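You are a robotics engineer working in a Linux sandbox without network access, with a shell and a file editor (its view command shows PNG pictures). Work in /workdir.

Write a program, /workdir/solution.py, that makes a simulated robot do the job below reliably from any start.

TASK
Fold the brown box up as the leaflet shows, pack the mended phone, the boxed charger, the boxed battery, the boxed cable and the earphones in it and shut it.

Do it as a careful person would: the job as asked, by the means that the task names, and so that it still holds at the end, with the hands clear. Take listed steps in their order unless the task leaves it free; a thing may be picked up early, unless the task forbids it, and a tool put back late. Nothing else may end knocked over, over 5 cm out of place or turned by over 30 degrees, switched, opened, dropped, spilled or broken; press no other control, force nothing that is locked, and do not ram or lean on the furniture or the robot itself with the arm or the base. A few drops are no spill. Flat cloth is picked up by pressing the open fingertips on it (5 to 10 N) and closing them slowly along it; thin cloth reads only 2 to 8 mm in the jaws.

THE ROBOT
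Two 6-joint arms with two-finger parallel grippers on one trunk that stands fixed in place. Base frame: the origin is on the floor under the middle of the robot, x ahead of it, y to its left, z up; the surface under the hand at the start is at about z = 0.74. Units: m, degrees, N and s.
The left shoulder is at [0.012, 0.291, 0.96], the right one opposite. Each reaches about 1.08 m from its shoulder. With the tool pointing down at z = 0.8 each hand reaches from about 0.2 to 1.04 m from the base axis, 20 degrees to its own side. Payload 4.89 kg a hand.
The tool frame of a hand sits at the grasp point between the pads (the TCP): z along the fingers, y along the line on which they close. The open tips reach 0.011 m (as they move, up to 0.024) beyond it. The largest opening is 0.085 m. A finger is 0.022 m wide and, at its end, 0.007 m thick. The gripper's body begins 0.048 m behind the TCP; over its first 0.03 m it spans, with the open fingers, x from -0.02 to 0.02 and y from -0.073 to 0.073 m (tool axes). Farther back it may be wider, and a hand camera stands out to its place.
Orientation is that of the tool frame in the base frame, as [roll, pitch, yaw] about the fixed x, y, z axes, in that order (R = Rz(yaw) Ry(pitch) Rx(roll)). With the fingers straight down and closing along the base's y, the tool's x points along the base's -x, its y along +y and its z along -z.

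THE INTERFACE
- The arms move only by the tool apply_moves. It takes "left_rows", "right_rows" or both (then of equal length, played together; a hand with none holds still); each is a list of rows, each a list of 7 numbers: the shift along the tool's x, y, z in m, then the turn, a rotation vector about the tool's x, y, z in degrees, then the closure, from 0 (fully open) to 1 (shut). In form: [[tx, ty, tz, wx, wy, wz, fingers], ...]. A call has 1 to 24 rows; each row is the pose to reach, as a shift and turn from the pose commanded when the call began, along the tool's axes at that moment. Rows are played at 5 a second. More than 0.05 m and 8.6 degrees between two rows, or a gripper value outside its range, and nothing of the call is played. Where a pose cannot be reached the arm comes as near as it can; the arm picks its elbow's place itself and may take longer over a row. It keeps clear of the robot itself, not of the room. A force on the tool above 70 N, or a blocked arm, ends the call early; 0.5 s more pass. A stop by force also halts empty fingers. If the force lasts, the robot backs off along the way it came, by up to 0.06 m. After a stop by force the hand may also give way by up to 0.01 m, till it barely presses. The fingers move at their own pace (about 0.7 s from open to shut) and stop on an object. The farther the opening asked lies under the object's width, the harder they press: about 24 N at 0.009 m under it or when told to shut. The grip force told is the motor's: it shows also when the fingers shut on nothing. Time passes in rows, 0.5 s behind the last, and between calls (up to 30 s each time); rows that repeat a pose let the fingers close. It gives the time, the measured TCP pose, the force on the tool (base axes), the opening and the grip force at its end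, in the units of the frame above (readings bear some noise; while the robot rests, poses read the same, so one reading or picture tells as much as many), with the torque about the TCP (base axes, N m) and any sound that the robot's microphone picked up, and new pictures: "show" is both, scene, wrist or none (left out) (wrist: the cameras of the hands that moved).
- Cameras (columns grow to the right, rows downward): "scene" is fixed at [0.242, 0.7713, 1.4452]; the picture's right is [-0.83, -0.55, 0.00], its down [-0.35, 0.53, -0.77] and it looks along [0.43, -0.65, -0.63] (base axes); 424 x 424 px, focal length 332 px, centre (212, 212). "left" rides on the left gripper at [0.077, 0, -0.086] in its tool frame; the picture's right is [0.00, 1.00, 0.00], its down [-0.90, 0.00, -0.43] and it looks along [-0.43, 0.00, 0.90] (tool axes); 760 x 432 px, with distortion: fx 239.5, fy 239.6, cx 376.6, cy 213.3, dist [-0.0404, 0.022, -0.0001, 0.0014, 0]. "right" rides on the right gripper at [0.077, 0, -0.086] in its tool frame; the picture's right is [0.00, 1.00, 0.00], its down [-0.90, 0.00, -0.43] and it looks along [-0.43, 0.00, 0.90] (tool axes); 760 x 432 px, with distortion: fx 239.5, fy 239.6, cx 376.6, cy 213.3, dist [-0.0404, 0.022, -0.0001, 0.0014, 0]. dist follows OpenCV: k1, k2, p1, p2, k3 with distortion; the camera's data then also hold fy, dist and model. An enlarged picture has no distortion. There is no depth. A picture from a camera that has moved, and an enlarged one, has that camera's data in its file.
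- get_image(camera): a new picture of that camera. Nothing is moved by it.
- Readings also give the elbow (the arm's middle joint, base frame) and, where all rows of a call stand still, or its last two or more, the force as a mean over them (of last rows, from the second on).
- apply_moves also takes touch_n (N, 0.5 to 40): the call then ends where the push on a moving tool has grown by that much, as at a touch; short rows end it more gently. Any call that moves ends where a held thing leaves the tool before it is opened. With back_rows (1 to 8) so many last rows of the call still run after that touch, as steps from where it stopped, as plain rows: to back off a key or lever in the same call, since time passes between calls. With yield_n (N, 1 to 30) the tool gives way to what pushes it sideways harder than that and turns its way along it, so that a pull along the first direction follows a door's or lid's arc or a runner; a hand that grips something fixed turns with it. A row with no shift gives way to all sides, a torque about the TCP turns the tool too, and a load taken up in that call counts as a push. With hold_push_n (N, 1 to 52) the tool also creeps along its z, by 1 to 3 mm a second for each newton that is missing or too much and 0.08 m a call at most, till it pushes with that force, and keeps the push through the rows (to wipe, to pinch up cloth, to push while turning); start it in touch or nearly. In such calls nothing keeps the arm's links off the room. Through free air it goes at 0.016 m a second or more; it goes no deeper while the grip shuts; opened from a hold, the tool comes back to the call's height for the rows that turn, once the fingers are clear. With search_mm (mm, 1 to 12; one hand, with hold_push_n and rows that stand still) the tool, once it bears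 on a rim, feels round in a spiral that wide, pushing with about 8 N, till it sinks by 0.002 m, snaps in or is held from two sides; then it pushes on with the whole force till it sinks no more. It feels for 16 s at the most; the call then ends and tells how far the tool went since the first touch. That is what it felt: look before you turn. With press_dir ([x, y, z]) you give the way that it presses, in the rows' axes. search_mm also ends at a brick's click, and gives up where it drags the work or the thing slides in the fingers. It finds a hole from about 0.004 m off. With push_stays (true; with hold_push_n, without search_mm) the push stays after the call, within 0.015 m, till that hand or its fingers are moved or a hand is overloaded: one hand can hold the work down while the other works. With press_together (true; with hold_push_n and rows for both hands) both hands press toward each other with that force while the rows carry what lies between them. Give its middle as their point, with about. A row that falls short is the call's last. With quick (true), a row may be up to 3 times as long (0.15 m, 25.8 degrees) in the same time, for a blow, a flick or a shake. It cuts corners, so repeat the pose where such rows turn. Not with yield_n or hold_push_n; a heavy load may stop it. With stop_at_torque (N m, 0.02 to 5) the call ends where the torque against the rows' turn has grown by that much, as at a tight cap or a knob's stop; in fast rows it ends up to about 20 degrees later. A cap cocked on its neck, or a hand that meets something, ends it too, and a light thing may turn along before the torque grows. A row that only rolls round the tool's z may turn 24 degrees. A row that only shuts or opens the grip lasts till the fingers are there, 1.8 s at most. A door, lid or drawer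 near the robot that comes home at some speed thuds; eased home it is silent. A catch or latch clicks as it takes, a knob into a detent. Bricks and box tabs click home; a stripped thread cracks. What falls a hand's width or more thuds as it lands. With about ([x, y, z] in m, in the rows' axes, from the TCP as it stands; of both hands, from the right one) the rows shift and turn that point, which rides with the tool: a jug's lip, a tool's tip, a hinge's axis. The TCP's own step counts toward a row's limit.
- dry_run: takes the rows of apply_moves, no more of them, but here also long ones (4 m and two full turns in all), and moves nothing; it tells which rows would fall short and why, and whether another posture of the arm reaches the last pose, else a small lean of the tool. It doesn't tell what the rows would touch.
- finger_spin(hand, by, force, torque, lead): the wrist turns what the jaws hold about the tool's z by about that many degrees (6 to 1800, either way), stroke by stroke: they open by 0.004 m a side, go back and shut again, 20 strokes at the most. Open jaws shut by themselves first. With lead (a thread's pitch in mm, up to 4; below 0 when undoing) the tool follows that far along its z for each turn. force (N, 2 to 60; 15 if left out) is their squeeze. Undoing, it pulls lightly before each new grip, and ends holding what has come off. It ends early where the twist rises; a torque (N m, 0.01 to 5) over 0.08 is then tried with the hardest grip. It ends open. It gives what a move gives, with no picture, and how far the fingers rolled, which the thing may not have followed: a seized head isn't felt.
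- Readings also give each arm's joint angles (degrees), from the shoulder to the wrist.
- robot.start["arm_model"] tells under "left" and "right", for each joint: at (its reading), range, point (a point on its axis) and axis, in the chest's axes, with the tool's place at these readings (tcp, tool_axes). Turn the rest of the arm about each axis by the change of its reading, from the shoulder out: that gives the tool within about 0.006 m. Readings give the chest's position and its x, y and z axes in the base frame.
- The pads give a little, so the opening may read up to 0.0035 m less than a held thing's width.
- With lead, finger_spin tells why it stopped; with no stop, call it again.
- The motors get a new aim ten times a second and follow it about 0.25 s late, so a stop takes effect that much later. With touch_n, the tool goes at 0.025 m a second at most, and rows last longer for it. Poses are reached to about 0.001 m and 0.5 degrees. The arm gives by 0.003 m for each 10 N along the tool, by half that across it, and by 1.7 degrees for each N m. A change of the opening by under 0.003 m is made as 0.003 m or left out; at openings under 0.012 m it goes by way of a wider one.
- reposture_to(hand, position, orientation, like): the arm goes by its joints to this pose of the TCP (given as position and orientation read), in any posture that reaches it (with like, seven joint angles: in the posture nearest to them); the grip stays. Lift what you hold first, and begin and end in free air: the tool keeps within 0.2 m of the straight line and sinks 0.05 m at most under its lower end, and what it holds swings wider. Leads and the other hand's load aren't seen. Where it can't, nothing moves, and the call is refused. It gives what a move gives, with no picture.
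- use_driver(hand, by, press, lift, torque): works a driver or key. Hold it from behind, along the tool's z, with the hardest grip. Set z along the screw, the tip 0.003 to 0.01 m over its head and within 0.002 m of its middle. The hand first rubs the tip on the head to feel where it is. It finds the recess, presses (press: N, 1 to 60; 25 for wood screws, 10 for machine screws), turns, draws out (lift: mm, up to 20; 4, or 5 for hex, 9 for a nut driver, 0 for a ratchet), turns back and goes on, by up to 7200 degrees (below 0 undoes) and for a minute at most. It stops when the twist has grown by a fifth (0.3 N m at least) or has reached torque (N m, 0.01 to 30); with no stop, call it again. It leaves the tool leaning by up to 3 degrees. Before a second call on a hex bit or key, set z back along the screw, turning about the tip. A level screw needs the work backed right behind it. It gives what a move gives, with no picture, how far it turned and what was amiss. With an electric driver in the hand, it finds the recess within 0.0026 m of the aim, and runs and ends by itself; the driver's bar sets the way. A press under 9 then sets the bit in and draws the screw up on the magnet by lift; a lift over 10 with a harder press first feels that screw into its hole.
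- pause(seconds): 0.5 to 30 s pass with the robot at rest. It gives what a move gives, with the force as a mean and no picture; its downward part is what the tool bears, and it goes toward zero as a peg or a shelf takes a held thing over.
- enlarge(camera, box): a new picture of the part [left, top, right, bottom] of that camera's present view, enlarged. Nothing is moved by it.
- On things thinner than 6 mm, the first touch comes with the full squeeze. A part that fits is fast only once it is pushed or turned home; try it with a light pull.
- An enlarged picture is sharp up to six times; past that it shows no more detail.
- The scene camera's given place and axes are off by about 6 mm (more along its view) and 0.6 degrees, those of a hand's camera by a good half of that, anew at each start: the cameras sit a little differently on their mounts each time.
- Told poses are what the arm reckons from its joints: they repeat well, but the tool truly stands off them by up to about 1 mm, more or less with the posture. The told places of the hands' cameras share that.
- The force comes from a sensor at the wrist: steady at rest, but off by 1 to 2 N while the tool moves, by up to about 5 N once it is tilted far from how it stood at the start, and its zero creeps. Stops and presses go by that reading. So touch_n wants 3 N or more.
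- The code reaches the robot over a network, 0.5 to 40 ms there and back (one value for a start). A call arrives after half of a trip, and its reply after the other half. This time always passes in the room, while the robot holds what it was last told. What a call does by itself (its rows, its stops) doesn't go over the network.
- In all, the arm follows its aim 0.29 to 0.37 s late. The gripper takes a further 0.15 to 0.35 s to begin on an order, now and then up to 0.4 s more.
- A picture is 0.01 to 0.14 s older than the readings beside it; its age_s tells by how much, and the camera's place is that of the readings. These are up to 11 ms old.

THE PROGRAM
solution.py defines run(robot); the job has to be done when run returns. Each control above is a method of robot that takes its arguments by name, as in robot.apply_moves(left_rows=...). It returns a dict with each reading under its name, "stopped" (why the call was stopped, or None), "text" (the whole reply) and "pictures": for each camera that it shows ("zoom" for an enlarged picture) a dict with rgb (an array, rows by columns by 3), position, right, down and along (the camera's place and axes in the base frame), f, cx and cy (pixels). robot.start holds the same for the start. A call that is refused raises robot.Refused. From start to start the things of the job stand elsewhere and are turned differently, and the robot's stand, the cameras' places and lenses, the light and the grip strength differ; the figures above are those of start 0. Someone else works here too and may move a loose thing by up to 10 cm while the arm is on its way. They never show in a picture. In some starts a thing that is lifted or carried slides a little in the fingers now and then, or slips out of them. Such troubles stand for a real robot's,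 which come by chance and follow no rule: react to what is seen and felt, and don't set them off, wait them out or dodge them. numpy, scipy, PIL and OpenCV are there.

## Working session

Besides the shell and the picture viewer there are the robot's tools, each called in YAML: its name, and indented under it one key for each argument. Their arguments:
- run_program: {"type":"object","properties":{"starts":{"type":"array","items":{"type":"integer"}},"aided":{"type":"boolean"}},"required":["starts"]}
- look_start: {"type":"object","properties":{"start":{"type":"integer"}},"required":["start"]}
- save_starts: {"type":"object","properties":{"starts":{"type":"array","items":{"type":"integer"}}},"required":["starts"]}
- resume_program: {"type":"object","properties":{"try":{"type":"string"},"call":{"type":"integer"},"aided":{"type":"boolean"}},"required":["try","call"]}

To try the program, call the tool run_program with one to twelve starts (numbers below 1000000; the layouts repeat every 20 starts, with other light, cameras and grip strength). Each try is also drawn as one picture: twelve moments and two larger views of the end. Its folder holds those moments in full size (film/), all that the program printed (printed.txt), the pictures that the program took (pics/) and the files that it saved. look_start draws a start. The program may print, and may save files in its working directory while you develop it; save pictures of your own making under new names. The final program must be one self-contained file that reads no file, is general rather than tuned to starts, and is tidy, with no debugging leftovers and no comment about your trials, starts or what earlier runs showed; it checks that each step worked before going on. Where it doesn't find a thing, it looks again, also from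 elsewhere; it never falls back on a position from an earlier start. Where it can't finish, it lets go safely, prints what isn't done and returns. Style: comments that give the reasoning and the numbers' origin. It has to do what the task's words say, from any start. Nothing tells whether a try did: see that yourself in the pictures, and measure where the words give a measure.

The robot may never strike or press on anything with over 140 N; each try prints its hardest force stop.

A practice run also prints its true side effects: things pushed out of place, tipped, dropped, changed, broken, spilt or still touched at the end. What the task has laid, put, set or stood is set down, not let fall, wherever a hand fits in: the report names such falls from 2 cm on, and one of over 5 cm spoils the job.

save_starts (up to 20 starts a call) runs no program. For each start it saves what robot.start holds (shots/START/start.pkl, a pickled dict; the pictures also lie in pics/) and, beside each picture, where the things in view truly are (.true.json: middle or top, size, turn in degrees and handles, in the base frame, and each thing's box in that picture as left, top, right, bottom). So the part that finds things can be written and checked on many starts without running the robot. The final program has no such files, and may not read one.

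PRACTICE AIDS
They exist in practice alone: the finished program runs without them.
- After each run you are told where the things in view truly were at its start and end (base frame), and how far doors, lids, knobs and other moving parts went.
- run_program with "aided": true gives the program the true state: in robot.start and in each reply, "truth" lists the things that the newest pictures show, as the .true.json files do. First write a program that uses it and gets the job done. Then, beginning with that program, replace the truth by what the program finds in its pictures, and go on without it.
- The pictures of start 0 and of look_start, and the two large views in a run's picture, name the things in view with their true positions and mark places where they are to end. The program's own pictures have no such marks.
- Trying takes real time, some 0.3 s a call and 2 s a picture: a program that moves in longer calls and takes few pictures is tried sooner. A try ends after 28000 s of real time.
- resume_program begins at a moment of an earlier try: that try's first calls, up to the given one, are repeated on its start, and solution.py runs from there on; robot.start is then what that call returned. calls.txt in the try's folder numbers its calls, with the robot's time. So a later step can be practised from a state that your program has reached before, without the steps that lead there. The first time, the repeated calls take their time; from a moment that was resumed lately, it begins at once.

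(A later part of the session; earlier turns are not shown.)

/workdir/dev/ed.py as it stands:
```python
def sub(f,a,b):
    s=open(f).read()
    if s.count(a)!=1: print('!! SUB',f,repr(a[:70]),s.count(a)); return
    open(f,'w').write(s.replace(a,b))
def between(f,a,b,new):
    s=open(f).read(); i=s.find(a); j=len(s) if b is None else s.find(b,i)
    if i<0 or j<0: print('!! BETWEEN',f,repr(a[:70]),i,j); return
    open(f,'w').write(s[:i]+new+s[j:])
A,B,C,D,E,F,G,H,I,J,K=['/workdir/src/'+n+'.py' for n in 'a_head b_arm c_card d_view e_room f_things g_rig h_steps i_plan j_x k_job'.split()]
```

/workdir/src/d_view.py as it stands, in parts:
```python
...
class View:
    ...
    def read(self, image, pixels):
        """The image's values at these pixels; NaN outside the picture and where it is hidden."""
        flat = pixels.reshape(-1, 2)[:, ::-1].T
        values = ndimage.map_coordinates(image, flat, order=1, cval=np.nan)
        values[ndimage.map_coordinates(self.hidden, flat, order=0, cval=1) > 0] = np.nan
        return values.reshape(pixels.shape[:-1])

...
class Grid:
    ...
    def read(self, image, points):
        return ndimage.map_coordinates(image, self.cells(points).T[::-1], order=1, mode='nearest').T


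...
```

```bash
cd /workdir && cat src/e_room.py && dev/tq.sh 096 | cut -c1-220
```

```text
# ---------------------------------------------------------------------------------------------- seeing the room

MAT = np.array([0.218, 0.278])   # the mat that the things lie on, m
MAT_TOP = TABLE + 0.006


def tall_points(first, second):
    """Points of whatever stands well above the bench (leaflet, tools), from two views that differ by a shift."""
    grey = [cv2.normalize(np.log(view.light), None, 0, 255, cv2.NORM_MINMAX, cv2.CV_8U) for view in (first, second)]
    a = cv2.goodFeaturesToTrack(grey[0], 900, 0.01, 5, mask=1 - cv2.dilate(first.hidden, np.ones((9, 9), np.uint8)))
    if a is None:
        return np.zeros((0, 3))
    eyes = first.place[0], second.place[0]
    guess = second.project(eyes[0] + 0.5 * first.rays(a[:, 0])).astype(np.float32)[:, None]
    flow = dict(winSize=(15, 15), maxLevel=3, flags=cv2.OPTFLOW_USE_INITIAL_FLOW)
    b, there, _ = cv2.calcOpticalFlowPyrLK(grey[0], grey[1], a, guess.copy(), **flow)
    again, back, _ = cv2.calcOpticalFlowPyrLK(grey[1], grey[0], b, b - guess + a, **flow)
    a, b = a[:, 0], b[:, 0]
    one, two = first.rays(a), second.rays(b)
    normal = np.cross(one, two)
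    depth = (np.cross(eyes[1] - eyes[0], two) * normal).sum(1) / ((normal ** 2).sum(1) + 1e-12)
    points = eyes[0] + depth[:, None] * one
    keep = ((there & back)[:, 0] > 0) & (np.linalg.norm(again[:, 0] - a, axis=1) < 0.5)
    keep &= np.linalg.norm(second.project(points) - b, axis=1) < 0.7
    keep &= np.isfinite(second.read(second.light, b)) & (depth > 0.2) & (depth < 0.9)
    return points[keep & (points[:, 2] > TABLE + 0.045)]


class Bench:
    """The room as far as it is known before the first look round: a bare bench."""

    def gap(self, balls, clutter=True):
        """For each pose's hull the narrowest gap to the room."""
        return (balls[..., 2] - TABLE - Arm.RADII)[..., Arm.ALL_BUT_TIPS].min(-1)


class Room(Bench):
    """The bench's front edge, the wall at its end, the mat and all that stands about."""

    def __init__(self, views, pairs, box):
        self.grid = grid = Grid(box.world([60, 0, 0]), 0.95, 0.004)
        self.spots = grid.points()
        light = np.array([view.from_above(np.log(view.light), grid) for view in views])
        self.front = self.find_front(light, box)
        depth = self.depth(self.spots)
        bench = (depth > 0.015) & (depth < 0.72)
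        far = np.linalg.norm(self.spots - box.world(BALANCE), axis=-1)

        def common(layers, percentile):
            """What most views see in each cell, each taken against its own reading of the bare bench."""
            near = [layer[bench & (far < 0.6) & np.isfinite(layer)] for layer in layers]
            return self.agreed(np.array([layer - np.percentile(values, percentile)
                                         for layer, values in zip(layers, near) if len(values)]), 0.5)

        light = common(light, 50)
        brown = common([view.from_above(view.brown, grid) for view in views], 30)
        self.mat = self.find_mat((light < -0.6) & bench)
        self.wall = self.find_wall(light, brown, bench, box)

        # Flat clutter: the mat, and beyond the blank whatever is brown (the tools' leather tray).
        clutter = cv2.morphologyEx(((brown > 0.25) & bench & (far > 0.4)).astype(np.uint8),
                                   cv2.MORPH_OPEN, np.ones((5, 5), np.uint8))
        fill(clutter, grid.cells(self.mat))
        self.free = (ndimage.distance_transform_edt(1 - clutter) - ndimage.distance_transform_edt(clutter)) * grid.cell

        points = np.vstack([tall_points(*pair) for pair in pairs])
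        points = points[(self.depth(points) > 0) & (points @ self.wall[0] > self.wall[1] + 0.05)]
        if len(points):
            points = points[cKDTree(points).query_ball_point(points, 0.05, return_length=True) >= 4]
        # What is seen up there stands on something, and may go on above the picture: the leaflet is 0.35 m high.
        tops = np.where(points[:, 2] > TABLE + 0.12, TABLE + 0.36, points[:, 2] + 0.02)
        self.tall = cKDTree([[x, y, z] for (x, y, _), top in zip(points, tops) for z in np.arange(TABLE, top, 0.03)]
                            + [[0, 0, -1]])

    @staticmethod
    def agreed(layers, share):
        """Per cell the value that this share of the views that see it stay under."""
        rank = (share * np.maximum(np.isfinite(layers).sum(0) - 1, 0)).astype(int)
        return np.nan_to_num(np.take_along_axis(np.sort(layers, 0), rank[None], 0)[0])

    def find_front(self, light, box):
        """The normal and offset of the line with the most edge along it that passes between robot and blank."""
        # Only edges that lie in the bench's plane fall on the same cell from every viewpoint.
        slopes = np.array([np.gradient(cv2.GaussianBlur(layer, (7, 7), 1.2))[::-1] for layer in light])
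        edge = np.minimum(self.agreed(np.hypot(slopes[:, 0], slopes[:, 1]), 0.25) / 0.04, 1)
        blank = cv2.dilate(silhouette(box, self.grid.cells, edge.shape), np.ones((7, 7), np.uint8))
        use = (edge > 0.125) & (np.isfinite(light).sum(0) >= 2) & (blank == 0)
        across = unit(np.nansum(np.clip(slopes, -0.05, 0.05), 0)[:, use].T + 1e-9)
        offsets = np.arange(1000) * self.grid.cell - 2
        lines = []
        for normal in map(heading, np.arange(-75, 75.1, 0.5)):
            bins = np.round((self.spots[use] @ normal + 2) / self.grid.cell).astype(int)
            votes = ndimage.gaussian_filter1d(np.bincount(bins, (across @ normal[:2]) ** 8 * edge[use], 1000), 1)
            behind = box.world([0, 0, 0]) @ normal - offsets
            votes = (votes - ndimage.median_filter(votes, 21)) * ((offsets > 0.15) & (behind > 0.04) & (behind < 0.45))
            lines.append((votes.max(), normal, offsets[votes.argmax()]))
        return max(lines, key=lambda line: line[0])[1:]

    def find_wall(self, light, brown, bench, box):
        """The wall stands square to the front edge beyond the mat. Its foot is a dark line, and it is bluer."""
        normal = np.cross(Z, self.front[0])
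        normal *= np.sign(normal @ (box.world([0, 0, 0]) - self.mat.mean(0)))
        first = (self.mat @ normal).min() + 0.016
        bins = np.round((first - self.spots @ normal) / self.grid.cell).astype(int) * bench
        light, brown = (np.array([np.median(layer[bins == k]) if (bins == k).any() else 0 for k in range(1, 100)])
                        for layer in (light, brown))
        k = np.arange(6, 93)
        score = np.minimum(light[k - 6], light[k + 6]) - light[k] + 2 * (brown[k - 2] - brown[k + 2])
        return normal, first - (k[score.argmax()] + 1) * self.grid.cell

    def find_mat(self, dark):
        """The corners of the mat: the dark rectangle on the bench."""
        patch = Grid([0, 0], 0.22, self.grid.cell)
        found = []
        for angle in range(0, 180, 2):
            corners = np.array([[-1, -1, 0], [1, -1, 0], [1, 1, 0], [-1, 1, 0]]) * [*MAT / 2, 0] @ turn(Z, angle).T
            shape = np.zeros((patch.size, patch.size), np.float32)
            fill(shape, patch.cells(corners * 1.2), -1)
            fill(shape, patch.cells(corners))
            _, score, _, cell = cv2.minMaxLoc(cv2.matchTemplate(dark.astype(np.float32), shape, cv2.TM_CCORR))
            found.append((score, corners + self.spots[cell[1] + patch.size // 2, cell[0] + patch.size // 2]))
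        return max(found, key=lambda entry: entry[0])[1]

    def keep_clear(self, point, radius):
        self.free = np.minimum(self.free, np.linalg.norm((self.spots - point)[..., :2], axis=-1) - radius)

    def depth(self, points):
        """How far points lie in from the bench's front edge."""
        return points @ self.front[0] - self.front[1]

    def upright_gap(self, points):
        """The way to the wall or to anything tall. The wall is found to 1 cm; a sheet's margins bear no marks."""
        tall = self.tall.query(points, distance_upper_bound=0.2)[0]
        return np.minimum(points @ self.wall[0] - self.wall[1] - 0.008, np.minimum(tall, 0.2) - 0.03)

    def clutter_gap(self, points):
        """The way to the flat clutter, taken to be 3 cm high all over for the things that lie on it."""
        beside, above = self.grid.read(self.free, points), points[..., 2] - TABLE - 0.03
        return np.where(above > 0, np.hypot(np.maximum(beside, 0), above), beside)

    def gap(self, balls, clutter=True):
        gap = self.upright_gap(balls)
        if clutter:
            gap = np.minimum(gap, self.clutter_gap(balls))
        return np.minimum((gap - Arm.RADII).min(-1), super().gap(balls))

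    def box_gap(self, box):
        """By how much the box lies clear of everything, with the base wholly on the bench."""
        rim = box.rim()[::2]
        base = box.world([[u, v, 0] for u in (-83, 83) for v in (-113, 113)])
        return min(self.upright_gap(rim).min(), self.grid.read(self.free, rim).min(), self.depth(base).min() - 0.01)


== 096_start40 err ok ['bw=44/45']  l=18/16 l=67/67 l=90/91
== 096_start44 err ok ['bw=47/46']  l=17/14 l=62/62 l=90/91
== 096_start56 err ok ['bw=45/45']  l=13/16 l=67/67 l=89/91
== 096_start60 err ok ['bw=45/45']  l=15/15 l=68/67 l=90/91
== 096_start61 err ok [] 
== 096_start62 err ok ['bw=45/45']  l=16/17 l=68/67 l=90/90
   boxed cable: the fingers did not close on it as they should
   914 #353 search boxed cable
      found cable face up [ 0.716 -0.303  0.746] 257 true [0.715, -0.304, 0.755] -104 tilt 0 age 0
== 096_start63 err ok ['bw=44/45']  l=16/16 l=68/68 l=87/91
== 096_start65 err ok ['bw=45/46']  l=15/14 l=63/63 l=90/91
== 096_start69 err ok ['bw=45/45']  l=15/16 l=63/63 l=89/92
   AGAIN 582 #230 flap by right score 11 v4 skew 0.22 pin (160, 70) 3 after:  r err=[-2.5, -2.1],0.4 f=98/99
   AGAIN 638 #249 flap by right score 10 v5 skew 0.22 pin (160, 70) 3 after:  r err=[-2.5, -1.8],0.8 f=98/101
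== 096_start71 err ok ['bw=43/43']  l=14/18 l=61/61 l=90/91
== 096_start74 err ok ['bw=44/45']  l=15/15 l=66/66 l=89/91
   boxed charger: the right hand was stopped: row 5 (right hand): the held thing left the tool; the commanded pose is now the measured one
   820 #322 search boxed charger
      found charger face up [ 0.627 -0.392  0.746] 225 true [0.627, -0.393, 0.758] -134 tilt 0 age 0
== 096_start78 err ok ['bw=44/45']  l=16/16 l=63/62 l=90/91
   boxed cable: the fingers came down on something
   948 #379 search boxed cable
      found cable face up [ 0.67  -0.427  0.746] 111 true [0.671, -0.427, 0.755] 111 tilt 0 age 0
```

```bash
cd /workdir && grep -n "arange" src/*.py | cut -c1-190
```

```text
src/b_arm.py:51:        balls += [elbow + k * (end - elbow) + 0.007 * inward for k in np.arange(1, 7) / 7]
src/b_arm.py:71:            k = np.arange(count + 1)[:, None] / count
src/d_view.py:91:        x, y = np.meshgrid(*(self.corner[:, None] + self.cell * np.arange(self.size)))
src/d_view.py:131:    offsets = np.arange(-reach - 2, reach + 2.1, 0.5)
src/d_view.py:138:    weight = np.maximum(step - 0.5 * step[np.arange(len(step)), best][:, None], 0) + 1e-9
src/d_view.py:141:    return np.where(step[np.arange(len(step)), best] > 0.13, weight @ offsets / weight.sum(1), np.nan)
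src/e_room.py:72:        self.tall = cKDTree([[x, y, z] for (x, y, _), top in zip(points, tops) for z in np.arange(TABLE, top, 0.03)]
src/e_room.py:89:        offsets = np.arange(1000) * self.grid.cell - 2
src/e_room.py:91:        for normal in map(heading, np.arange(-75, 75.1, 0.5)):
src/e_room.py:107:        k = np.arange(6, 93)
src/f_things.py:113:        nodes = np.dstack(np.meshgrid(*(np.arange(10, size, 20) for size in card.shape[::-1])))
src/f_things.py:194:        return self.match(thing, maps, 0.003, 0.0005, thing.yaw + np.arange(-3, 3.1, 1))
src/g_rig.py:57:                               for k in np.arange(1, count + 1) / count]
src/h_steps.py:133:        for a in np.radians(np.arange(min(angle, 80), 81, 6)):
src/i_plan.py:253:                  for way in -arm.inward * np.arange(-40, 41 if others is None else 71, 10)]
src/i_plan.py:321:        shifts = np.arange(-0.24, 0.241, 0.02)
src/k_job.py:105:                     for guess in search_box(views, box, 0.16, box['yaw'] + np.arange(-45, 46, 5))]
```

```bash
cd /workdir && python3 - <<'EOF'
exec(open('dev/ed.py').read())
sub(E,"bins = np.round((self.spots[use] @ normal + 2) / self.grid.cell).astype(int)\n            votes","bins = np.round((self.spots[use] @ normal + 2) / self.grid.cell).astype(int).clip(0, 999)\n            votes")
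EOF
cat src/a_head.py src/b_arm.py src/d_view.py
```

```text
"""Fold the brown box as its leaflet shows, pack the five things in it and shut it.

Lengths in the robot's base frame are in metres. Lengths on the box are in millimetres, in the box's
own frame: u from the front wall to the back wall, v to the left, z up, origin under the middle of the
base. Angles are in degrees; a crease reads 0 when flat and 90 when folded square.
"""
import itertools
from collections import defaultdict, namedtuple
from contextlib import suppress

import cv2
import numpy as np
from scipy import ndimage
from scipy.spatial import cKDTree
from scipy.spatial.transform import Rotation

X, Y, Z = np.eye(3)
HANDS = ('left', 'right')
OTHER = {'left': 'right', 'right': 'left'}
TABLE = 0.74                        # height of the bench top, from the robot's description
OPEN = 85.0                         # widest opening of the jaws, mm
CAMERA = np.array([0.077, 0, -0.086])   # a hand camera's place, and its right, down and along, in the tool's frame
CAMERA_AXES = np.array([[0, 1, 0], [-0.903, 0, -0.43], [-0.43, 0, 0.903]]).T

Pose = namedtuple('Pose', 'p R w')  # TCP position, tool axes as columns, opening in mm


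class Failed(Exception):
    """A step that could not be done."""


class NoRoom(Failed):
    """A step that no hand has room for."""


def unit(v):
    return v / np.linalg.norm(v, axis=-1, keepdims=True)


def turn(axis, degrees):
    return cv2.Rodrigues(unit(np.asarray(axis, float)) * np.radians(degrees))[0]


def heading(degrees):
    return np.array([np.cos(np.radians(degrees)), np.sin(np.radians(degrees)), 0.0])


def lean(toward, degrees):
    """The rotation that leans the top of an upright tool toward a level direction."""
    return turn(np.cross(Z, toward), degrees)


def upright(jaws):
    """The tool's axes with the fingers straight down, closing along a level direction."""
    return np.array([np.cross(Z, jaws), jaws, -Z]).T


def wrap(degrees):
    return (degrees + 180) % 360 - 180


def angle_between(a, b):
    return np.degrees(np.arccos(np.clip((np.trace(a.T @ b) - 1) / 2, -1, 1)))


def tip_length(w):
    """How far the fingertips reach past the TCP, in mm: the fingers swing on an arc as they close."""
    return 9.6 + 13.8 * np.sqrt(max(0.0, 1 - (w / OPEN) ** 2))


def raised(pose, metres):
    return pose._replace(p=pose.p + Z * metres)


# ---------------------------------------------------------------------------------------------- arms

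class Arm:
    """Closed-form posture of one arm (elbow up) and a hull of balls round it.

    The robot keeps clear of itself but not of the room, and its wrist stands out 0.19 m sideways from
    the tool, so poses are checked against this hull before they are used.
    """
    UPPER, FORE, WRIST, TOOL, OFFSET = 0.425, 0.392, 0.1, 0.242, 0.134   # from robot.start['arm_model']
    RADII = np.array([.056] * 4 + [.058] * 2 + [.042] * 6 + [.043] * 7 + [.042, .028]
                     + [.022] * 2 + [.017] * 2 + [.010] * 2 + [.009] * 2)
    # Between the two arms the robot itself insists on more room than that; the extra was sounded with dry_run.
    BERTH = RADII + np.repeat([.03, .012, .014, .006, 0], [4, 8, 7, 4, 6])
    LINKS, FOREARM, HAND = slice(0, 16), slice(6, 13), slice(19, None)
    ALL_BUT_HAND, ALL_BUT_TIPS = slice(0, 19), slice(0, -4)

    def __init__(self, start, name):
        self.base = np.array(start['chest position']) + start['arm_model'][name]['point'][0]
        self.inward = -1.0 if name == 'left' else 1.0

    def plane(self, p, z):
        """The wrist centre, the arm plane's forward and inward directions and the fifth joint's axis."""
        wrist = p - self.TOOL * z
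        d = wrist - self.base
        far = np.maximum(np.hypot(d[..., 0], d[..., 1]), self.OFFSET)
        swing = np.arctan2(d[..., 1], d[..., 0]) - self.inward * np.arcsin(self.OFFSET / far)
        ahead = np.stack([np.cos(swing), np.sin(swing), 0 * swing], -1)
        left = np.cross(Z, ahead)
        return wrist, ahead, self.inward * left, unit(np.cross(z, left))

    def roll(self, p, R):
        """The last joint's angle: 0 with the camera toward the arm."""
        axis, x, z = self.plane(p, R[..., 2])[3], R[..., 0], R[..., 2]
        return np.degrees(np.arctan2((np.cross(-axis, x) * z).sum(-1), (-axis * x).sum(-1)))

    def hull(self, poses):
        """Ball centres for each pose, and by how much (m) each pose lies inside the arm's own limits."""
        p, R = np.array([q.p for q in poses]), np.array([q.R for q in poses])
        half = np.array([[q.w / 2000] for q in poses])
        y, z = R[..., 1], R[..., 2]
        wrist, ahead, inward, axis = self.plane(p, z)
        d = wrist - self.WRIST * axis - self.base
        out, up = (d * ahead).sum(-1), d[:, 2]
        span = np.hypot(out, up)
        rise = np.arctan2(up, out) + np.arccos(np.clip(
            (self.UPPER ** 2 + span ** 2 - self.FORE ** 2) / (2 * self.UPPER * span), -1, 1))
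        elbow = self.base + self.UPPER * (np.cos(rise)[:, None] * ahead + np.sin(rise)[:, None] * Z)
        end = self.base + out[:, None] * ahead + up[:, None] * Z
        balls = [self.base + k * (elbow - self.base) + 0.138 * inward for k in (0.4, 0.6, 0.8, 1.0)]
        balls += [elbow + k * inward for k in (0.027, 0.085)]
        balls += [elbow + k * (end - elbow) + 0.007 * inward for k in np.arange(1, 7) / 7]
        balls += [end + k * inward for k in (-0.013, 0.035, 0.085, 0.134)]
        balls += [wrist - 0.05 * axis, wrist - 0.015 * z, wrist + 0.06 * z, p - 0.095 * z]
        balls += [p + R @ CAMERA - 0.006 * z]
        tip = p + z * [[tip_length(q.w) / 1000] for q in poses]
        for back, wide in ((0.088, 0.028 + half / 2), (0.058, 0.016 + half),
                           (0.03, 0.004 + half), (0.009, 0.002 + half)):
            balls += [tip - back * z + wide * y, tip - back * z - wide * y]
        balls = np.stack(balls, 1)
        # The robot keeps a hand 0.025 m from its own forearm and shoulder, as dry_run shows.
        near = np.concatenate([balls[:, self.FOREARM], (self.base + 0.138 * inward)[:, None]], 1)
        own = gaps(balls[:, self.HAND], near, self.RADII[self.HAND], np.append(self.RADII[self.FOREARM], 0.056)) - 0.025
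        # The elbow stays 15 degrees short of straight and the last joint 10 degrees short of its stops.
        return balls, np.min([0.81 - span, span - 0.2, (165 - abs(self.roll(p, R))) / 1000, own], 0)

    def line(self, a, b):
        """Poses from a to b, one per row, that take the last joint the way round that it can go."""
        rolls = self.roll(a.p, a.R), self.roll(b.p, b.R)
        count = 1
        while True:
            k = np.arange(count + 1)[:, None] / count
            p, z = a.p + k * (b.p - a.p), unit(a.R[:, 2] + k * (b.R[:, 2] - a.R[:, 2]))
            axis, roll = self.plane(p, z)[3], np.radians(rolls[0] + k * (rolls[1] - rolls[0]))
            x = -axis * np.cos(roll) - np.cross(z, axis) * np.sin(roll)
            R = np.stack([x, np.cross(z, x), z], -1)
            if np.linalg.norm(p[1] - p[0]) <= 0.04 and max(map(angle_between, R, R[1:])) <= 7.5:
                return [Pose(pi, Ri, b.w) for pi, Ri in zip(p[1:], R[1:])]
            count += 1 + count // 8


def gaps(a, b, radii_a=Arm.BERTH, radii_b=Arm.BERTH):
    """The narrowest gap between two sets of balls, by default the two arms; leading axes broadcast."""
    d = np.linalg.norm(a[..., :, None, :] - b[..., None, :, :], axis=-1)
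    return (d - radii_a[:, None] - radii_b).min((-1, -2))


# ---------------------------------------------------------------------------------------------- seeing the box

class View:
    """A picture freed of lens distortion, with its camera's place."""

    def __init__(self, picture, camera, mounts):
        self.camera, self.mounts = camera, mounts
        self.K = np.array([[picture['f'], 0, picture['cx'] - 0.5],
                           [0, picture.get('fy', picture['f']), picture['cy'] - 0.5], [0, 0, 1]])
        lens = np.array([0] * 5 if picture.get('dist') is None else picture['dist'], float)
        self.rgb = cv2.undistort(np.ascontiguousarray(picture['rgb']), self.K, lens)
        border = cv2.undistort(np.full(self.rgb.shape[:2], 255, np.uint8), self.K, lens) < 255
        self.told = (np.array(picture['position']),
                     np.array([picture['right'], picture['down'], picture['along']]).T)
        # Card is told from the bench by log(red / blue), which shade and exposure leave alone.
        smooth = cv2.GaussianBlur(self.rgb.astype(np.float32), (0, 0), 0.7) + 6
        self.brown = np.log(smooth[..., 0] / smooth[..., 2])
        self.light = smooth.mean(-1)
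        self.hidden = cv2.dilate(border.astype(np.uint8), np.ones((5, 5), np.uint8))
        if camera != 'scene':
            # The own fingers are the dark grey patch that comes in from the bottom of the picture.
            dark = (self.light < 0.42 * np.percentile(self.light, 75)) & (self.brown < 0.35)
            dark[:235] = False
            patches = ndimage.label(dark)[0]
            own = np.isin(patches, patches[-12:-4][patches[-12:-4] > 0])
            self.hidden |= cv2.dilate(own.astype(np.uint8), np.ones((13, 13), np.uint8))

    @property
    def place(self):
        """The camera's position and axes, with the error of its mount (shift, then turn) taken out."""
        position, axes = self.told
        error = self.mounts[self.camera]
        return position + axes @ error[:3], axes @ cv2.Rodrigues(np.radians(error[3:]))[0]

    def project(self, points):
        position, axes = self.place
        d = (points - position) @ axes @ self.K.T
        return d[..., :2] / np.maximum(d[..., 2:], 0.01)

    def rays(self, pixels):
        return unit(np.c_[pixels, np.ones(len(pixels))] @ np.linalg.inv(self.K).T @ self.place[1].T)

    def hide(self, balls, radii):
        """Leave out what lies behind these balls."""
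        position, axes = self.place
        for ball, radius in zip(balls, radii):
            way = unit(ball - position)
            if way @ axes[:, 2] > 0.25:
                a = unit(np.cross(way, axes[:, 0]))
                ring = [ball + 1.15 * radius * (a * h[0] + np.cross(way, a) * h[1])
                        for h in map(heading, range(0, 360, 30))]
                fill(self.hidden, self.project(np.array(ring)))

    def read(self, image, pixels):
        """The image's values at these pixels; NaN outside the picture and where it is hidden."""
        flat = pixels.reshape(-1, 2)[:, ::-1].T
        values = ndimage.map_coordinates(image, flat, order=1, cval=np.nan)
        values[ndimage.map_coordinates(self.hidden, flat, order=0, cval=1) > 0] = np.nan
        return values.reshape(pixels.shape[:-1])

    def from_above(self, image, grid, z=TABLE):
        """The image as it lies on a level plane; NaN where that is not seen."""
        pixels = self.project(grid.points(z)).astype(np.float32)
        values = cv2.remap(image.astype(np.float32), pixels, None, cv2.INTER_LINEAR)
        values[cv2.remap(self.hidden, pixels, None, cv2.INTER_NEAREST, borderValue=1) > 0] = np.nan
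        return values

    def card(self, box=None):
        """Per pixel 1 for card, -1 for anything else and 0 for hidden.

        Card reads 0.34 browner than the bench, and the floor lies half way between. Once the box is found
        it gives the card's own reading; before that the bench has to, though the bluer wall may mislead.
        """
        seen = self.hidden == 0
        inside = seen & (silhouette(box, self.project, seen.shape) > 0) if box else np.zeros_like(seen)
        if inside.sum() > 2000:
            level = np.percentile(self.brown[inside], 40) - 0.11
        else:
            level = np.percentile(self.brown[seen & (self.light > np.median(self.light))], 25) + 0.27
        return np.clip((self.brown - level) / 0.06, -1, 1) * seen


class Grid:
    """A square map of the bench round a middle point: columns along x, rows along y."""

    def __init__(self, middle, reach, cell):
        self.cell, self.size = cell, 2 * int(reach / cell) + 1
        self.corner = np.array(middle[:2]) - cell * (self.size // 2)

    def points(self, z=TABLE):
        x, y = np.meshgrid(*(self.corner[:, None] + self.cell * np.arange(self.size)))
        return np.dstack([x, y, np.full_like(x, z)])

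    def cells(self, points):
        return (points[..., :2] - self.corner) / self.cell

    def read(self, image, points):
        return ndimage.map_coordinates(image, self.cells(points).T[::-1], order=1, mode='nearest').T


def fill(image, polygon, value=1):
    cv2.fillPoly(image, [np.round(np.clip(polygon, -9000, 9000) * 8).astype(np.int32)], value, shift=3)


def silhouette(box, project, shape):
    mask = np.zeros(shape, np.uint8)
    slabs = box.slabs()
    for faces in np.split(project(np.concatenate(slabs, 1)), np.cumsum([slab.shape[1] for slab in slabs])[:-1], 1):
        for face in faces:
            fill(mask, face)
    return mask


def outline_points(view, box):
    """The rim samples that lie on the box's silhouette: panel, point, pixel and outward normal."""
    mask = silhouette(box, view.project, view.light.shape).astype(np.float32)
    outer, inner, ahead = (view.project(box.place(RIM_PANEL, RIM_POINT + shift))
                           for shift in (0, Z * CARD, RIM_WAY))
    normal = unit((ahead - outer)[:, ::-1] * [1, -1] + 1e-9)
    reach = abs(((inner - outer) * normal).sum(1, keepdims=True)) / 2 + 2
    one, two = (view.read(mask, (outer + inner) / 2 + k * reach * normal) for k in (1, -1))
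    normal *= np.where(one < two, 1, -1)[:, None]
    top = ((inner - outer) * normal).sum(1, keepdims=True) > 0
    pixel = np.where(top, inner, outer)
    keep = (abs(one - two) > 0.9) & (view.read(mask, pixel + 5 * normal) < 0.1)
    return RIM_PANEL[keep], (RIM_POINT + top * Z * CARD)[keep], pixel[keep], normal[keep]


def find_edges(view, pixel, normal, reach):
    """Along each normal, the offset in pixels of the best step from card to not card; NaN if there is none."""
    offsets = np.arange(-reach - 2, reach + 2.1, 0.5)
    line = pixel[:, None] + offsets[:, None] * normal[:, None]
    along = normal[:, None, ::-1] * [1, -1]
    profile = np.mean([view.read(view.brown, line + k * along) for k in (-1.5, 0, 1.5)], 0)
    step = np.nan_to_num(profile[:, :-6] - profile[:, 6:])
    offsets = offsets[3:-3]
    best = np.argmax((np.minimum(step, 0.35) + 0.1 * step) * (1 - 0.3 * abs(offsets) / reach), 1)
    weight = np.maximum(step - 0.5 * step[np.arange(len(step)), best][:, None], 0) + 1e-9
    weight *= abs(offsets - offsets[best][:, None]) <= 2
    # The card's edge steps by 0.16 in the most blurred pictures and by 0.25 in sharp ones; grain by 0.02.
    return np.where(step[np.arange(len(step)), best] > 0.13, weight @ offsets / weight.sum(1), np.nan)


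POSE_DOUBT = {'x': 0.02, 'y': 0.02, 'yaw': 5.0}
MOUNT_DOUBT = [0.004] * 3 + [0.4] * 3   # the cameras' stated errors, m and degrees


def fit_box(views, box, creases=(), calibrate=False, reaches=(12, 7, 4, 2.5, 2)):
    """Move the box, the named creases and, if asked, the camera mounts until the silhouette fits its edges.

    Returns the box and the share of the silhouette in view that lies on an edge.
    """
    keys = list(POSE_DOUBT) + list(creases)
    cameras = sorted({view.camera for view in views}) if calibrate else []
    mounts = views[0].mounts
    doubt = np.array(list(POSE_DOUBT.values()) + [8.0] * len(creases) + MOUNT_DOUBT * len(cameras))
    prior = np.array([box[key] for key in keys] + [0.0] * 6 * len(cameras))
    values = np.concatenate([prior[:len(keys)]] + [mounts[camera] for camera in cameras])

    def unpack(values):
        mounts.update(zip(cameras, values[len(keys):].reshape(-1, 6)))
        return box.but(dict(zip(keys, values)))

    def misses(values):
        guess = unpack(values)
        return np.concatenate([((view.project(guess.place(panels, points)) - target) * normal).sum(1)
                               for view, panels, points, target, normal in matches])

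    for reach in reaches:
        matches, sought = [], 0
        for view in views:
            panels, points, pixel, normal = outline_points(view, unpack(values))
            offset = find_edges(view, pixel, normal, reach)
            found = np.isfinite(offset)
            sought += len(offset)
            matches.append((view, panels[found], points[found],
                            (pixel + offset[:, None] * normal)[found], normal[found]))
        miss = misses(values)
        if len(miss) < 30:
            return box, 0.0
        slope = np.array([(misses(values + step) - miss) * 100 for step in np.diag(doubt / 100)]).T
        change = np.zeros(len(values))
        for scale in np.geomspace(reach, max(reach / 3, 0.6), 6):
            # Neighbouring samples err alike, so each counts as a quarter of an independent one.
            weight = 0.25 / (1 + ((miss + slope @ change) / scale) ** 2)
            change = -np.linalg.solve(slope.T * weight @ slope + np.eye(len(values)),
                                      slope.T * weight @ miss + (values - prior) / doubt)
        values = values + change * doubt
    return unpack(values), (abs(misses(values)) < 1.2).sum() / sought


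def search_box(views, box, reach, yaws):
    """The likeliest places of the box within reach (m) of where it is thought to be, by its silhouette."""
    grid, patch = Grid(box.world([0, 0, 0]), reach + 0.4, 0.004), Grid(box.world([0, 0, 0]), 0.4, 0.004)
    maps = [np.nan_to_num(view.from_above(view.card(), grid)) for view in views]
    found = []
    for yaw in yaws:
        score = 0
        for view, seen in zip(views, maps):
            eye = view.place[0]
            inside = silhouette(box.but({'yaw': yaw}), lambda p: patch.cells(
                eye + (p - eye) * (TABLE - eye[2]) / (p[..., 2:] - eye[2])), (patch.size, patch.size))
            around = cv2.dilate(inside, np.ones((15, 15), np.uint8))
            score = score + cv2.matchTemplate(seen, 2.0 * inside.astype(np.float32) - around, cv2.TM_CCORR)
        _, best, _, cell = cv2.minMaxLoc(score)
        x, y = grid.corner + grid.cell * (np.array(cell) + patch.size // 2)
        found.append((best, box.but({'x': x, 'y': y, 'yaw': wrap(yaw)})))
    found.sort(key=lambda entry: -entry[0])
    distinct = []
    for _, guess in found:
        if all(abs(wrap(guess['yaw'] - other['yaw'])) > 20 for other in distinct):
            distinct.append(guess)
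    return distinct[:3]


def read_creases(views, box, creases, starts):
    """The crease angles whose silhouette covers most card and least else, tried one by one from each start.

    An ear that is folded in stands on card and adds nothing to the silhouette; it is known by the dark flutes
    of its cut edge. Where the pictures do not tell, the box's present angles stand.
    """
    ears = np.isin(RIM_PANEL, [k for k, name in enumerate(PANELS) if name in creases and 'ear' in name])
    tops = ears & (abs(RIM_POINT[:, 1]) > 144) & (abs(RIM_POINT[:, 0]) > 86)
    cues = []
    for view in views:
        card = view.card(box).astype(np.float32)
        dark = 1 - view.light / cv2.morphologyEx(view.light, cv2.MORPH_CLOSE, np.ones((7, 7), np.uint8))
        flutes = cv2.GaussianBlur(np.clip(dark - 0.07, 0, 0.25), (0, 0), 1.3)
        cues.append((view, card, flutes * (cv2.dilate(card, np.ones((5, 5), np.uint8)) > 0)))

    def score(guess):
        edges = guess.place(RIM_PANEL[tops], RIM_POINT[tops] + Z * CARD / 2)
        total = -3 * sum(min(abs(guess[name] - box[name]), 20) for name in creases)
        for view, card, flutes in cues:
            total += cv2.sumElems(card * silhouette(guess, view.project, card.shape))[0]
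            total += 400 * np.nansum(view.read(flutes, view.project(edges)))
        return total

    found = []
    for start in starts:
        guess = box.but(start)
        for name in creases:
            angles = [guess[name], *(range(-60, 115, 3) if 'ear' in name else range(0, 115, 5))]
            guess = max((guess.but({name: angle}) for angle in angles), key=score)
        found.append(guess)
    return max(found, key=score)
```

```bash
cd /workdir && cat src/f_things.py
```

```text
# ---------------------------------------------------------------------------------------------- seeing the things

# Colours are measured against the bare bench: log(red / green), log(blue / green), and the least and the most of
# log(brightness), which runs from shade to full light.
BENCH, ON_MAT, FINGER = (0, 0, -0.7, 0.4), (-0.02, 0.05, -1.6, -0.85), (0, 0.05, -4, -0.5)
BROWN, SHADED = (0.14, -0.2, -0.9, -0.1), (0.21, -0.3, -1.7, -0.7)
WHITE, DARK = (-0.02, 0.06, -0.1, 0.4), (0, 0.05, -1.7, -0.8)

# Size in mm, and the prints on top, each as its x and y spans (shares of the size) and its colour, painted in turn.
Kind = namedtuple('Kind', 'size flank prints')


def carton(size, colour, stripe):
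    """A coloured carton with its name across the top and the brand in a stripe; lettering blurs to a mixed colour."""
    red, blue, dim, bright = colour
    mixed = (0.55 * red, 0.55 * blue, -0.85, -0.25) if stripe is DARK else (0.3 * red, 0.3 * blue, -0.3, 0.3)
    name = (0.85 * red, 0.85 * blue, dim - 0.4, bright + 0.1)
    return Kind(size, (red, blue, dim - 0.7, bright - 0.15), [
        ((-0.5, 0.5), (-0.5, 0.5), colour), ((-0.42, 0.42), (-0.2, 0.05), name),
        ((-0.5, 0.5), (0.2, 0.5), stripe), ((-0.34, 0.34), (0.26, 0.43), mixed)])


KINDS = {   # in the task's order
    'mended phone': Kind((104, 43, 16), (-0.55, 0.63, -1.6, -0.5), [
        ((-0.5, 0.5), (-0.5, 0.5), (-0.55, 0.63, -1.0, -0.3)), ((0.05, 0.43), (-0.39, 0.39), (0, 0.05, -2, 0.5))]),
    'boxed charger': carton((56, 42, 24), (-0.06, -0.26, -0.25, 0.2), DARK),
    'boxed battery': carton((56, 40, 16), (0.38, -0.68, -0.55, -0.1), DARK),
    'boxed cable': carton((52, 38, 19), WHITE, DARK),
    'earphones': carton((44, 40, 19), (0.33, 0.55, -0.55, 0.0), WHITE),
}


# After a fall a thing may lie on any face. For each way to lie: which of its measures are then length, width and
# height, and how many of its prints show on top.
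LIES = {'face up': ([0, 1, 2], 4), 'face down': ([0, 1, 2], 1), 'on its side': ([0, 2, 1], 2), 'on end': ([1, 2, 0], 1)}


class Thing(namedtuple('Thing', 'name foot yaw lie', defaults=['face up'])):
    """One of the things to pack: the middle of its underside, the heading of its length and how it lies."""

    @property
    def size(self):
        return np.array(KINDS[self.name].size)[LIES[self.lie][0]]

    @property
    def axes(self):
        return turn(Z, self.yaw)

    def world(self, points):
        return self.foot + np.asarray(points) @ self.axes.T / 1000

    def corners(self):
        return self.world(self.size * list(itertools.product((-0.5, 0.5), (-0.5, 0.5), (0, 1))))

    def distance(self, points):
        beyond = abs((points - self.foot) @ self.axes - Z * self.size / 2000) - self.size / 2000
        return np.linalg.norm(np.maximum(beyond, 0), axis=-1)

    def sole(self):
        """Points all over the underside."""
        shares = itertools.product(np.linspace(-0.5, 0.5, 7), np.linspace(-0.5, 0.5, 4), [0])
        return self.world(self.size * list(shares))

    def gripped(self, hold, spare, tilt=0):
        """The hand round it, with spare mm between the pads and it.

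        hold: the axis that the jaws close along and which way round, the tool's lean about that axis, and how
        high (mm) the pads' lowest corner stays over the ground. tilt leans the tool along that axis instead.
        """
        across, flip, slope, clear = hold
        jaws, w = flip * self.axes[:, across], self.size[across]
        R, corner = lean(jaws, tilt) @ lean(np.cross(Z, jaws), slope) @ upright(jaws), 11 * np.sin(np.radians(slope))
        tip = Z * (clear + abs(corner) + abs(tilt) * 0.2) - np.cross(Z, jaws) * corner
        return Pose(self.foot + (tip - R[:, 2] * tip_length(w)) / 1000, R, w + spare)

    def put(self, box, slot):
        u, v, spin = slot
        return self._replace(foot=box.world([u, v, CARD]), yaw=box['yaw'] + spin)

    def packed(self, box, spare=0):
        """Whether it lies in the tray, spare mm clear of where the lid, its flap and its wings come down."""
        u, v, z = box.local(self.corners()).T
        return min(u.min() + 63, 78 - u.max(), 102 - abs(v).max(), 44 - z.max()) > spare


# By how much a thing fits its pixels better than what would lie behind it: summed over them, and for each of them.
Finding = namedtuple('Finding', 'score gain thing')
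# A thing in full view gains 3 to 5 of the possible 6, and chance patterns up to 2. The white carton on the pale
# bench may gain no more than those, so a faint finding has to do once nothing better is seen anywhere.
CLEARLY, FAINTLY = 2.4, 1.2


class Finder:
    """Finds the things in one picture, each by sliding its coloured outline over the picture as seen from above."""

    def __init__(self, view, box, room, things):
        self.view, self.box, self.room, self.things = view, box, room, things
        logs = np.log(cv2.GaussianBlur(view.rgb.astype(np.float32), (0, 0), 0.7) + 6)
        card, mat = silhouette(box, view.project, view.light.shape), np.zeros(view.light.shape, np.uint8)
        fill(mat, view.project(room.mat + Z * (MAT_TOP - TABLE)))
        spots = room.spots[::2, ::2].reshape(-1, 3)
        spots = spots[(room.depth(spots) > 0.01) & (spots @ room.wall[0] > room.wall[1] + 0.01)]
        pixels = view.project(spots)
        bare = np.flatnonzero(view.read((card | mat).astype(float), pixels) == 0)
        bare = bare[np.argsort(np.linalg.norm(spots[bare] - view.place[0], axis=1))[:2500]]
        samples = np.array([view.read(logs[..., k], pixels[bare]) for k in range(3)]).T
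        if len(samples) < 30:
            raise Failed('the picture shows no bench to judge colours by')
        bench = np.median(samples[samples.sum(1) >= np.median(samples.sum(1))], 0)
        red, green, blue = (logs - bench).transpose(2, 0, 1)
        self.reading, self.known = (red - green, blue - green, (red + green + blue) / 3), {}
        # The white carton is no brighter than the bench in full light, but it is than the bench round about it.
        nodes = np.dstack(np.meshgrid(*(np.arange(10, size, 20) for size in card.shape[::-1])))
        nearest = cKDTree(pixels[bare]).query(nodes, min(len(bare), 200))[1]
        around = np.percentile((samples - bench).mean(1)[nearest], 70, axis=-1)
        glare = np.maximum(self.reading[2] - cv2.resize(around, card.shape[::-1]) - 0.06, 0) / 0.07
        self.ground = np.min([self.behind(ON_MAT, mat), self.behind(BROWN, card), self.behind(SHADED, card),
                              self.behind(BENCH, 1 - (card | mat)) + glare ** 2], 0)
        self.fingers = (view.hidden > 0) & (self.unlike(FINGER) < 4)

    def unlike(self, colour, spread=1.0):
        """Per pixel its squared distance from a colour, in units of that colour's spread, up to 6."""
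        red, blue, light = self.reading
        hue = np.hypot(red - colour[0], blue - colour[1]) / (0.08 + 0.16 * np.hypot(*colour[:2])) / spread
        return np.minimum(hue ** 2 + ((light - np.clip(light, *colour[2:])) / 0.15) ** 2, 6).astype(np.float32)

    def behind(self, colour, where):
        """The same for what is known to lie in a part of the picture, give or take a few pixels."""
        return np.where(cv2.dilate(where, np.ones((9, 9), np.uint8)), self.unlike(colour, 0.75), 6)

    def explained(self, thing):
        """The same for a thing whose place is known."""
        where = np.zeros(self.view.light.shape, np.uint8)
        fill(where, cv2.convexHull(self.view.project(thing.corners()).astype(np.float32))[:, 0])
        return np.where(cv2.dilate(where, np.ones((5, 5), np.uint8)), np.min(self.maps(thing.name), 0), 6)

    def maps(self, name):
        """The same for the colours of a thing's flanks and of each of its prints."""
        if name not in self.known:
            _, flank, prints = KINDS[name]
            self.known[name] = [self.unlike(flank, 1.4)] + [self.unlike(colour) for *_, colour in prints]
        return self.known[name]

    def grounded(self, thing, point):
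        """The thing at this place, on what lies there: another thing, the tray, the mat or the bench."""
        foot = np.array([*point[:2], TABLE])
        if self.box.covers(foot):
            foot[2] += CARD / 1000
        elif cv2.pointPolygonTest(self.room.mat[:, :2].astype(np.float32), tuple(map(float, foot[:2])), False) > 0:
            foot[2] = MAT_TOP
        for other in self.things.values():
            if other.name != thing.name and other.distance(foot + 0.005 * Z) == 0:
                foot[2] += other.size[2] / 1000
        return thing._replace(foot=foot)

    def match(self, thing, maps, reach, cell, yaws):
        """The best place within reach (m). The thing's colour has to fill its outline and to end there."""
        prints = KINDS[thing.name].prints[:LIES[thing.lie][1]]
        eye, top = self.view.place[0], thing.world(Z * thing.size)[2]
        half = (thing.size[0] / 2 + thing.size[2] + 16) / 1000
        grid, stencil = Grid(thing.foot, reach + half, cell), Grid(thing.foot, half, cell)
        spots = grid.points(top)
        pixels = self.view.project(spots).astype(np.float32)
        on_bench = (self.room.depth(spots) > -0.02) & (spots @ self.room.wall[0] > self.room.wall[1])
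        gains = [cv2.remap(gain, pixels, None, cv2.INTER_LINEAR) for gain in maps[:len(prints) + 1]]
        gains = [-1.5 * np.maximum(gains[1], 0)] + [gain * on_bench for gain in gains]
        found = []
        for yaw in yaws:
            turned = thing._replace(yaw=yaw)
            corners = turned.corners()
            cells = stencil.cells(eye + (corners - eye) * (top - eye[2]) / (corners[:, 2:] - eye[2]))
            painted = np.zeros((stencil.size, stencil.size), np.uint8)
            fill(painted, cv2.convexHull(cells.astype(np.float32))[:, 0], 2)
            outside = cell * cv2.distanceTransform(2 - painted, cv2.DIST_L2, 3)
            painted[(outside > 0.004) & (outside < 0.011)] = 1
            for k, ((x0, x1), (y0, y1), _) in enumerate(prints):
                patch = turned.world(thing.size * [[x0, y0, 0], [x1, y0, 0], [x1, y1, 0], [x0, y1, 0]])
                fill(painted, stencil.cells(patch), k + 3)
            score = sum(cv2.matchTemplate(gain, (painted == k + 1).astype(np.float32), cv2.TM_CCORR)
                        for k, gain in enumerate(gains))
            _, best, _, place = cv2.minMaxLoc(score)
            found.append(Finding(best * (cell / (eye[2] - top)) ** 2, best / (painted > 1).sum(),
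                                 self.grounded(turned, grid.corner + cell * (np.array(place) + stencil.size // 2))))
        return max(found, key=lambda finding: finding.score)

    def find(self, name, near, reach, lie):
        """The likeliest place of a thing that lies this way, within reach (m) of a point."""
        others = [self.explained(thing) for thing in self.things.values() if thing.name != name]
        ground = np.min([self.ground, *others], 0)
        maps = [np.minimum(ground - unlike, 6 * ~self.fingers).astype(np.float32) for unlike in self.maps(name)]
        thing = self.grounded(Thing(name, near, 0, lie), near)
        thing = self.match(thing, maps, reach, 0.002, range(0, 360, 10)).thing
        thing = self.match(thing, maps, 0.016, 0.001, thing.yaw + np.r_[-8:9:4, 172:189:4]).thing
        return self.match(thing, maps, 0.003, 0.0005, thing.yaw + np.arange(-3, 3.1, 1))
```

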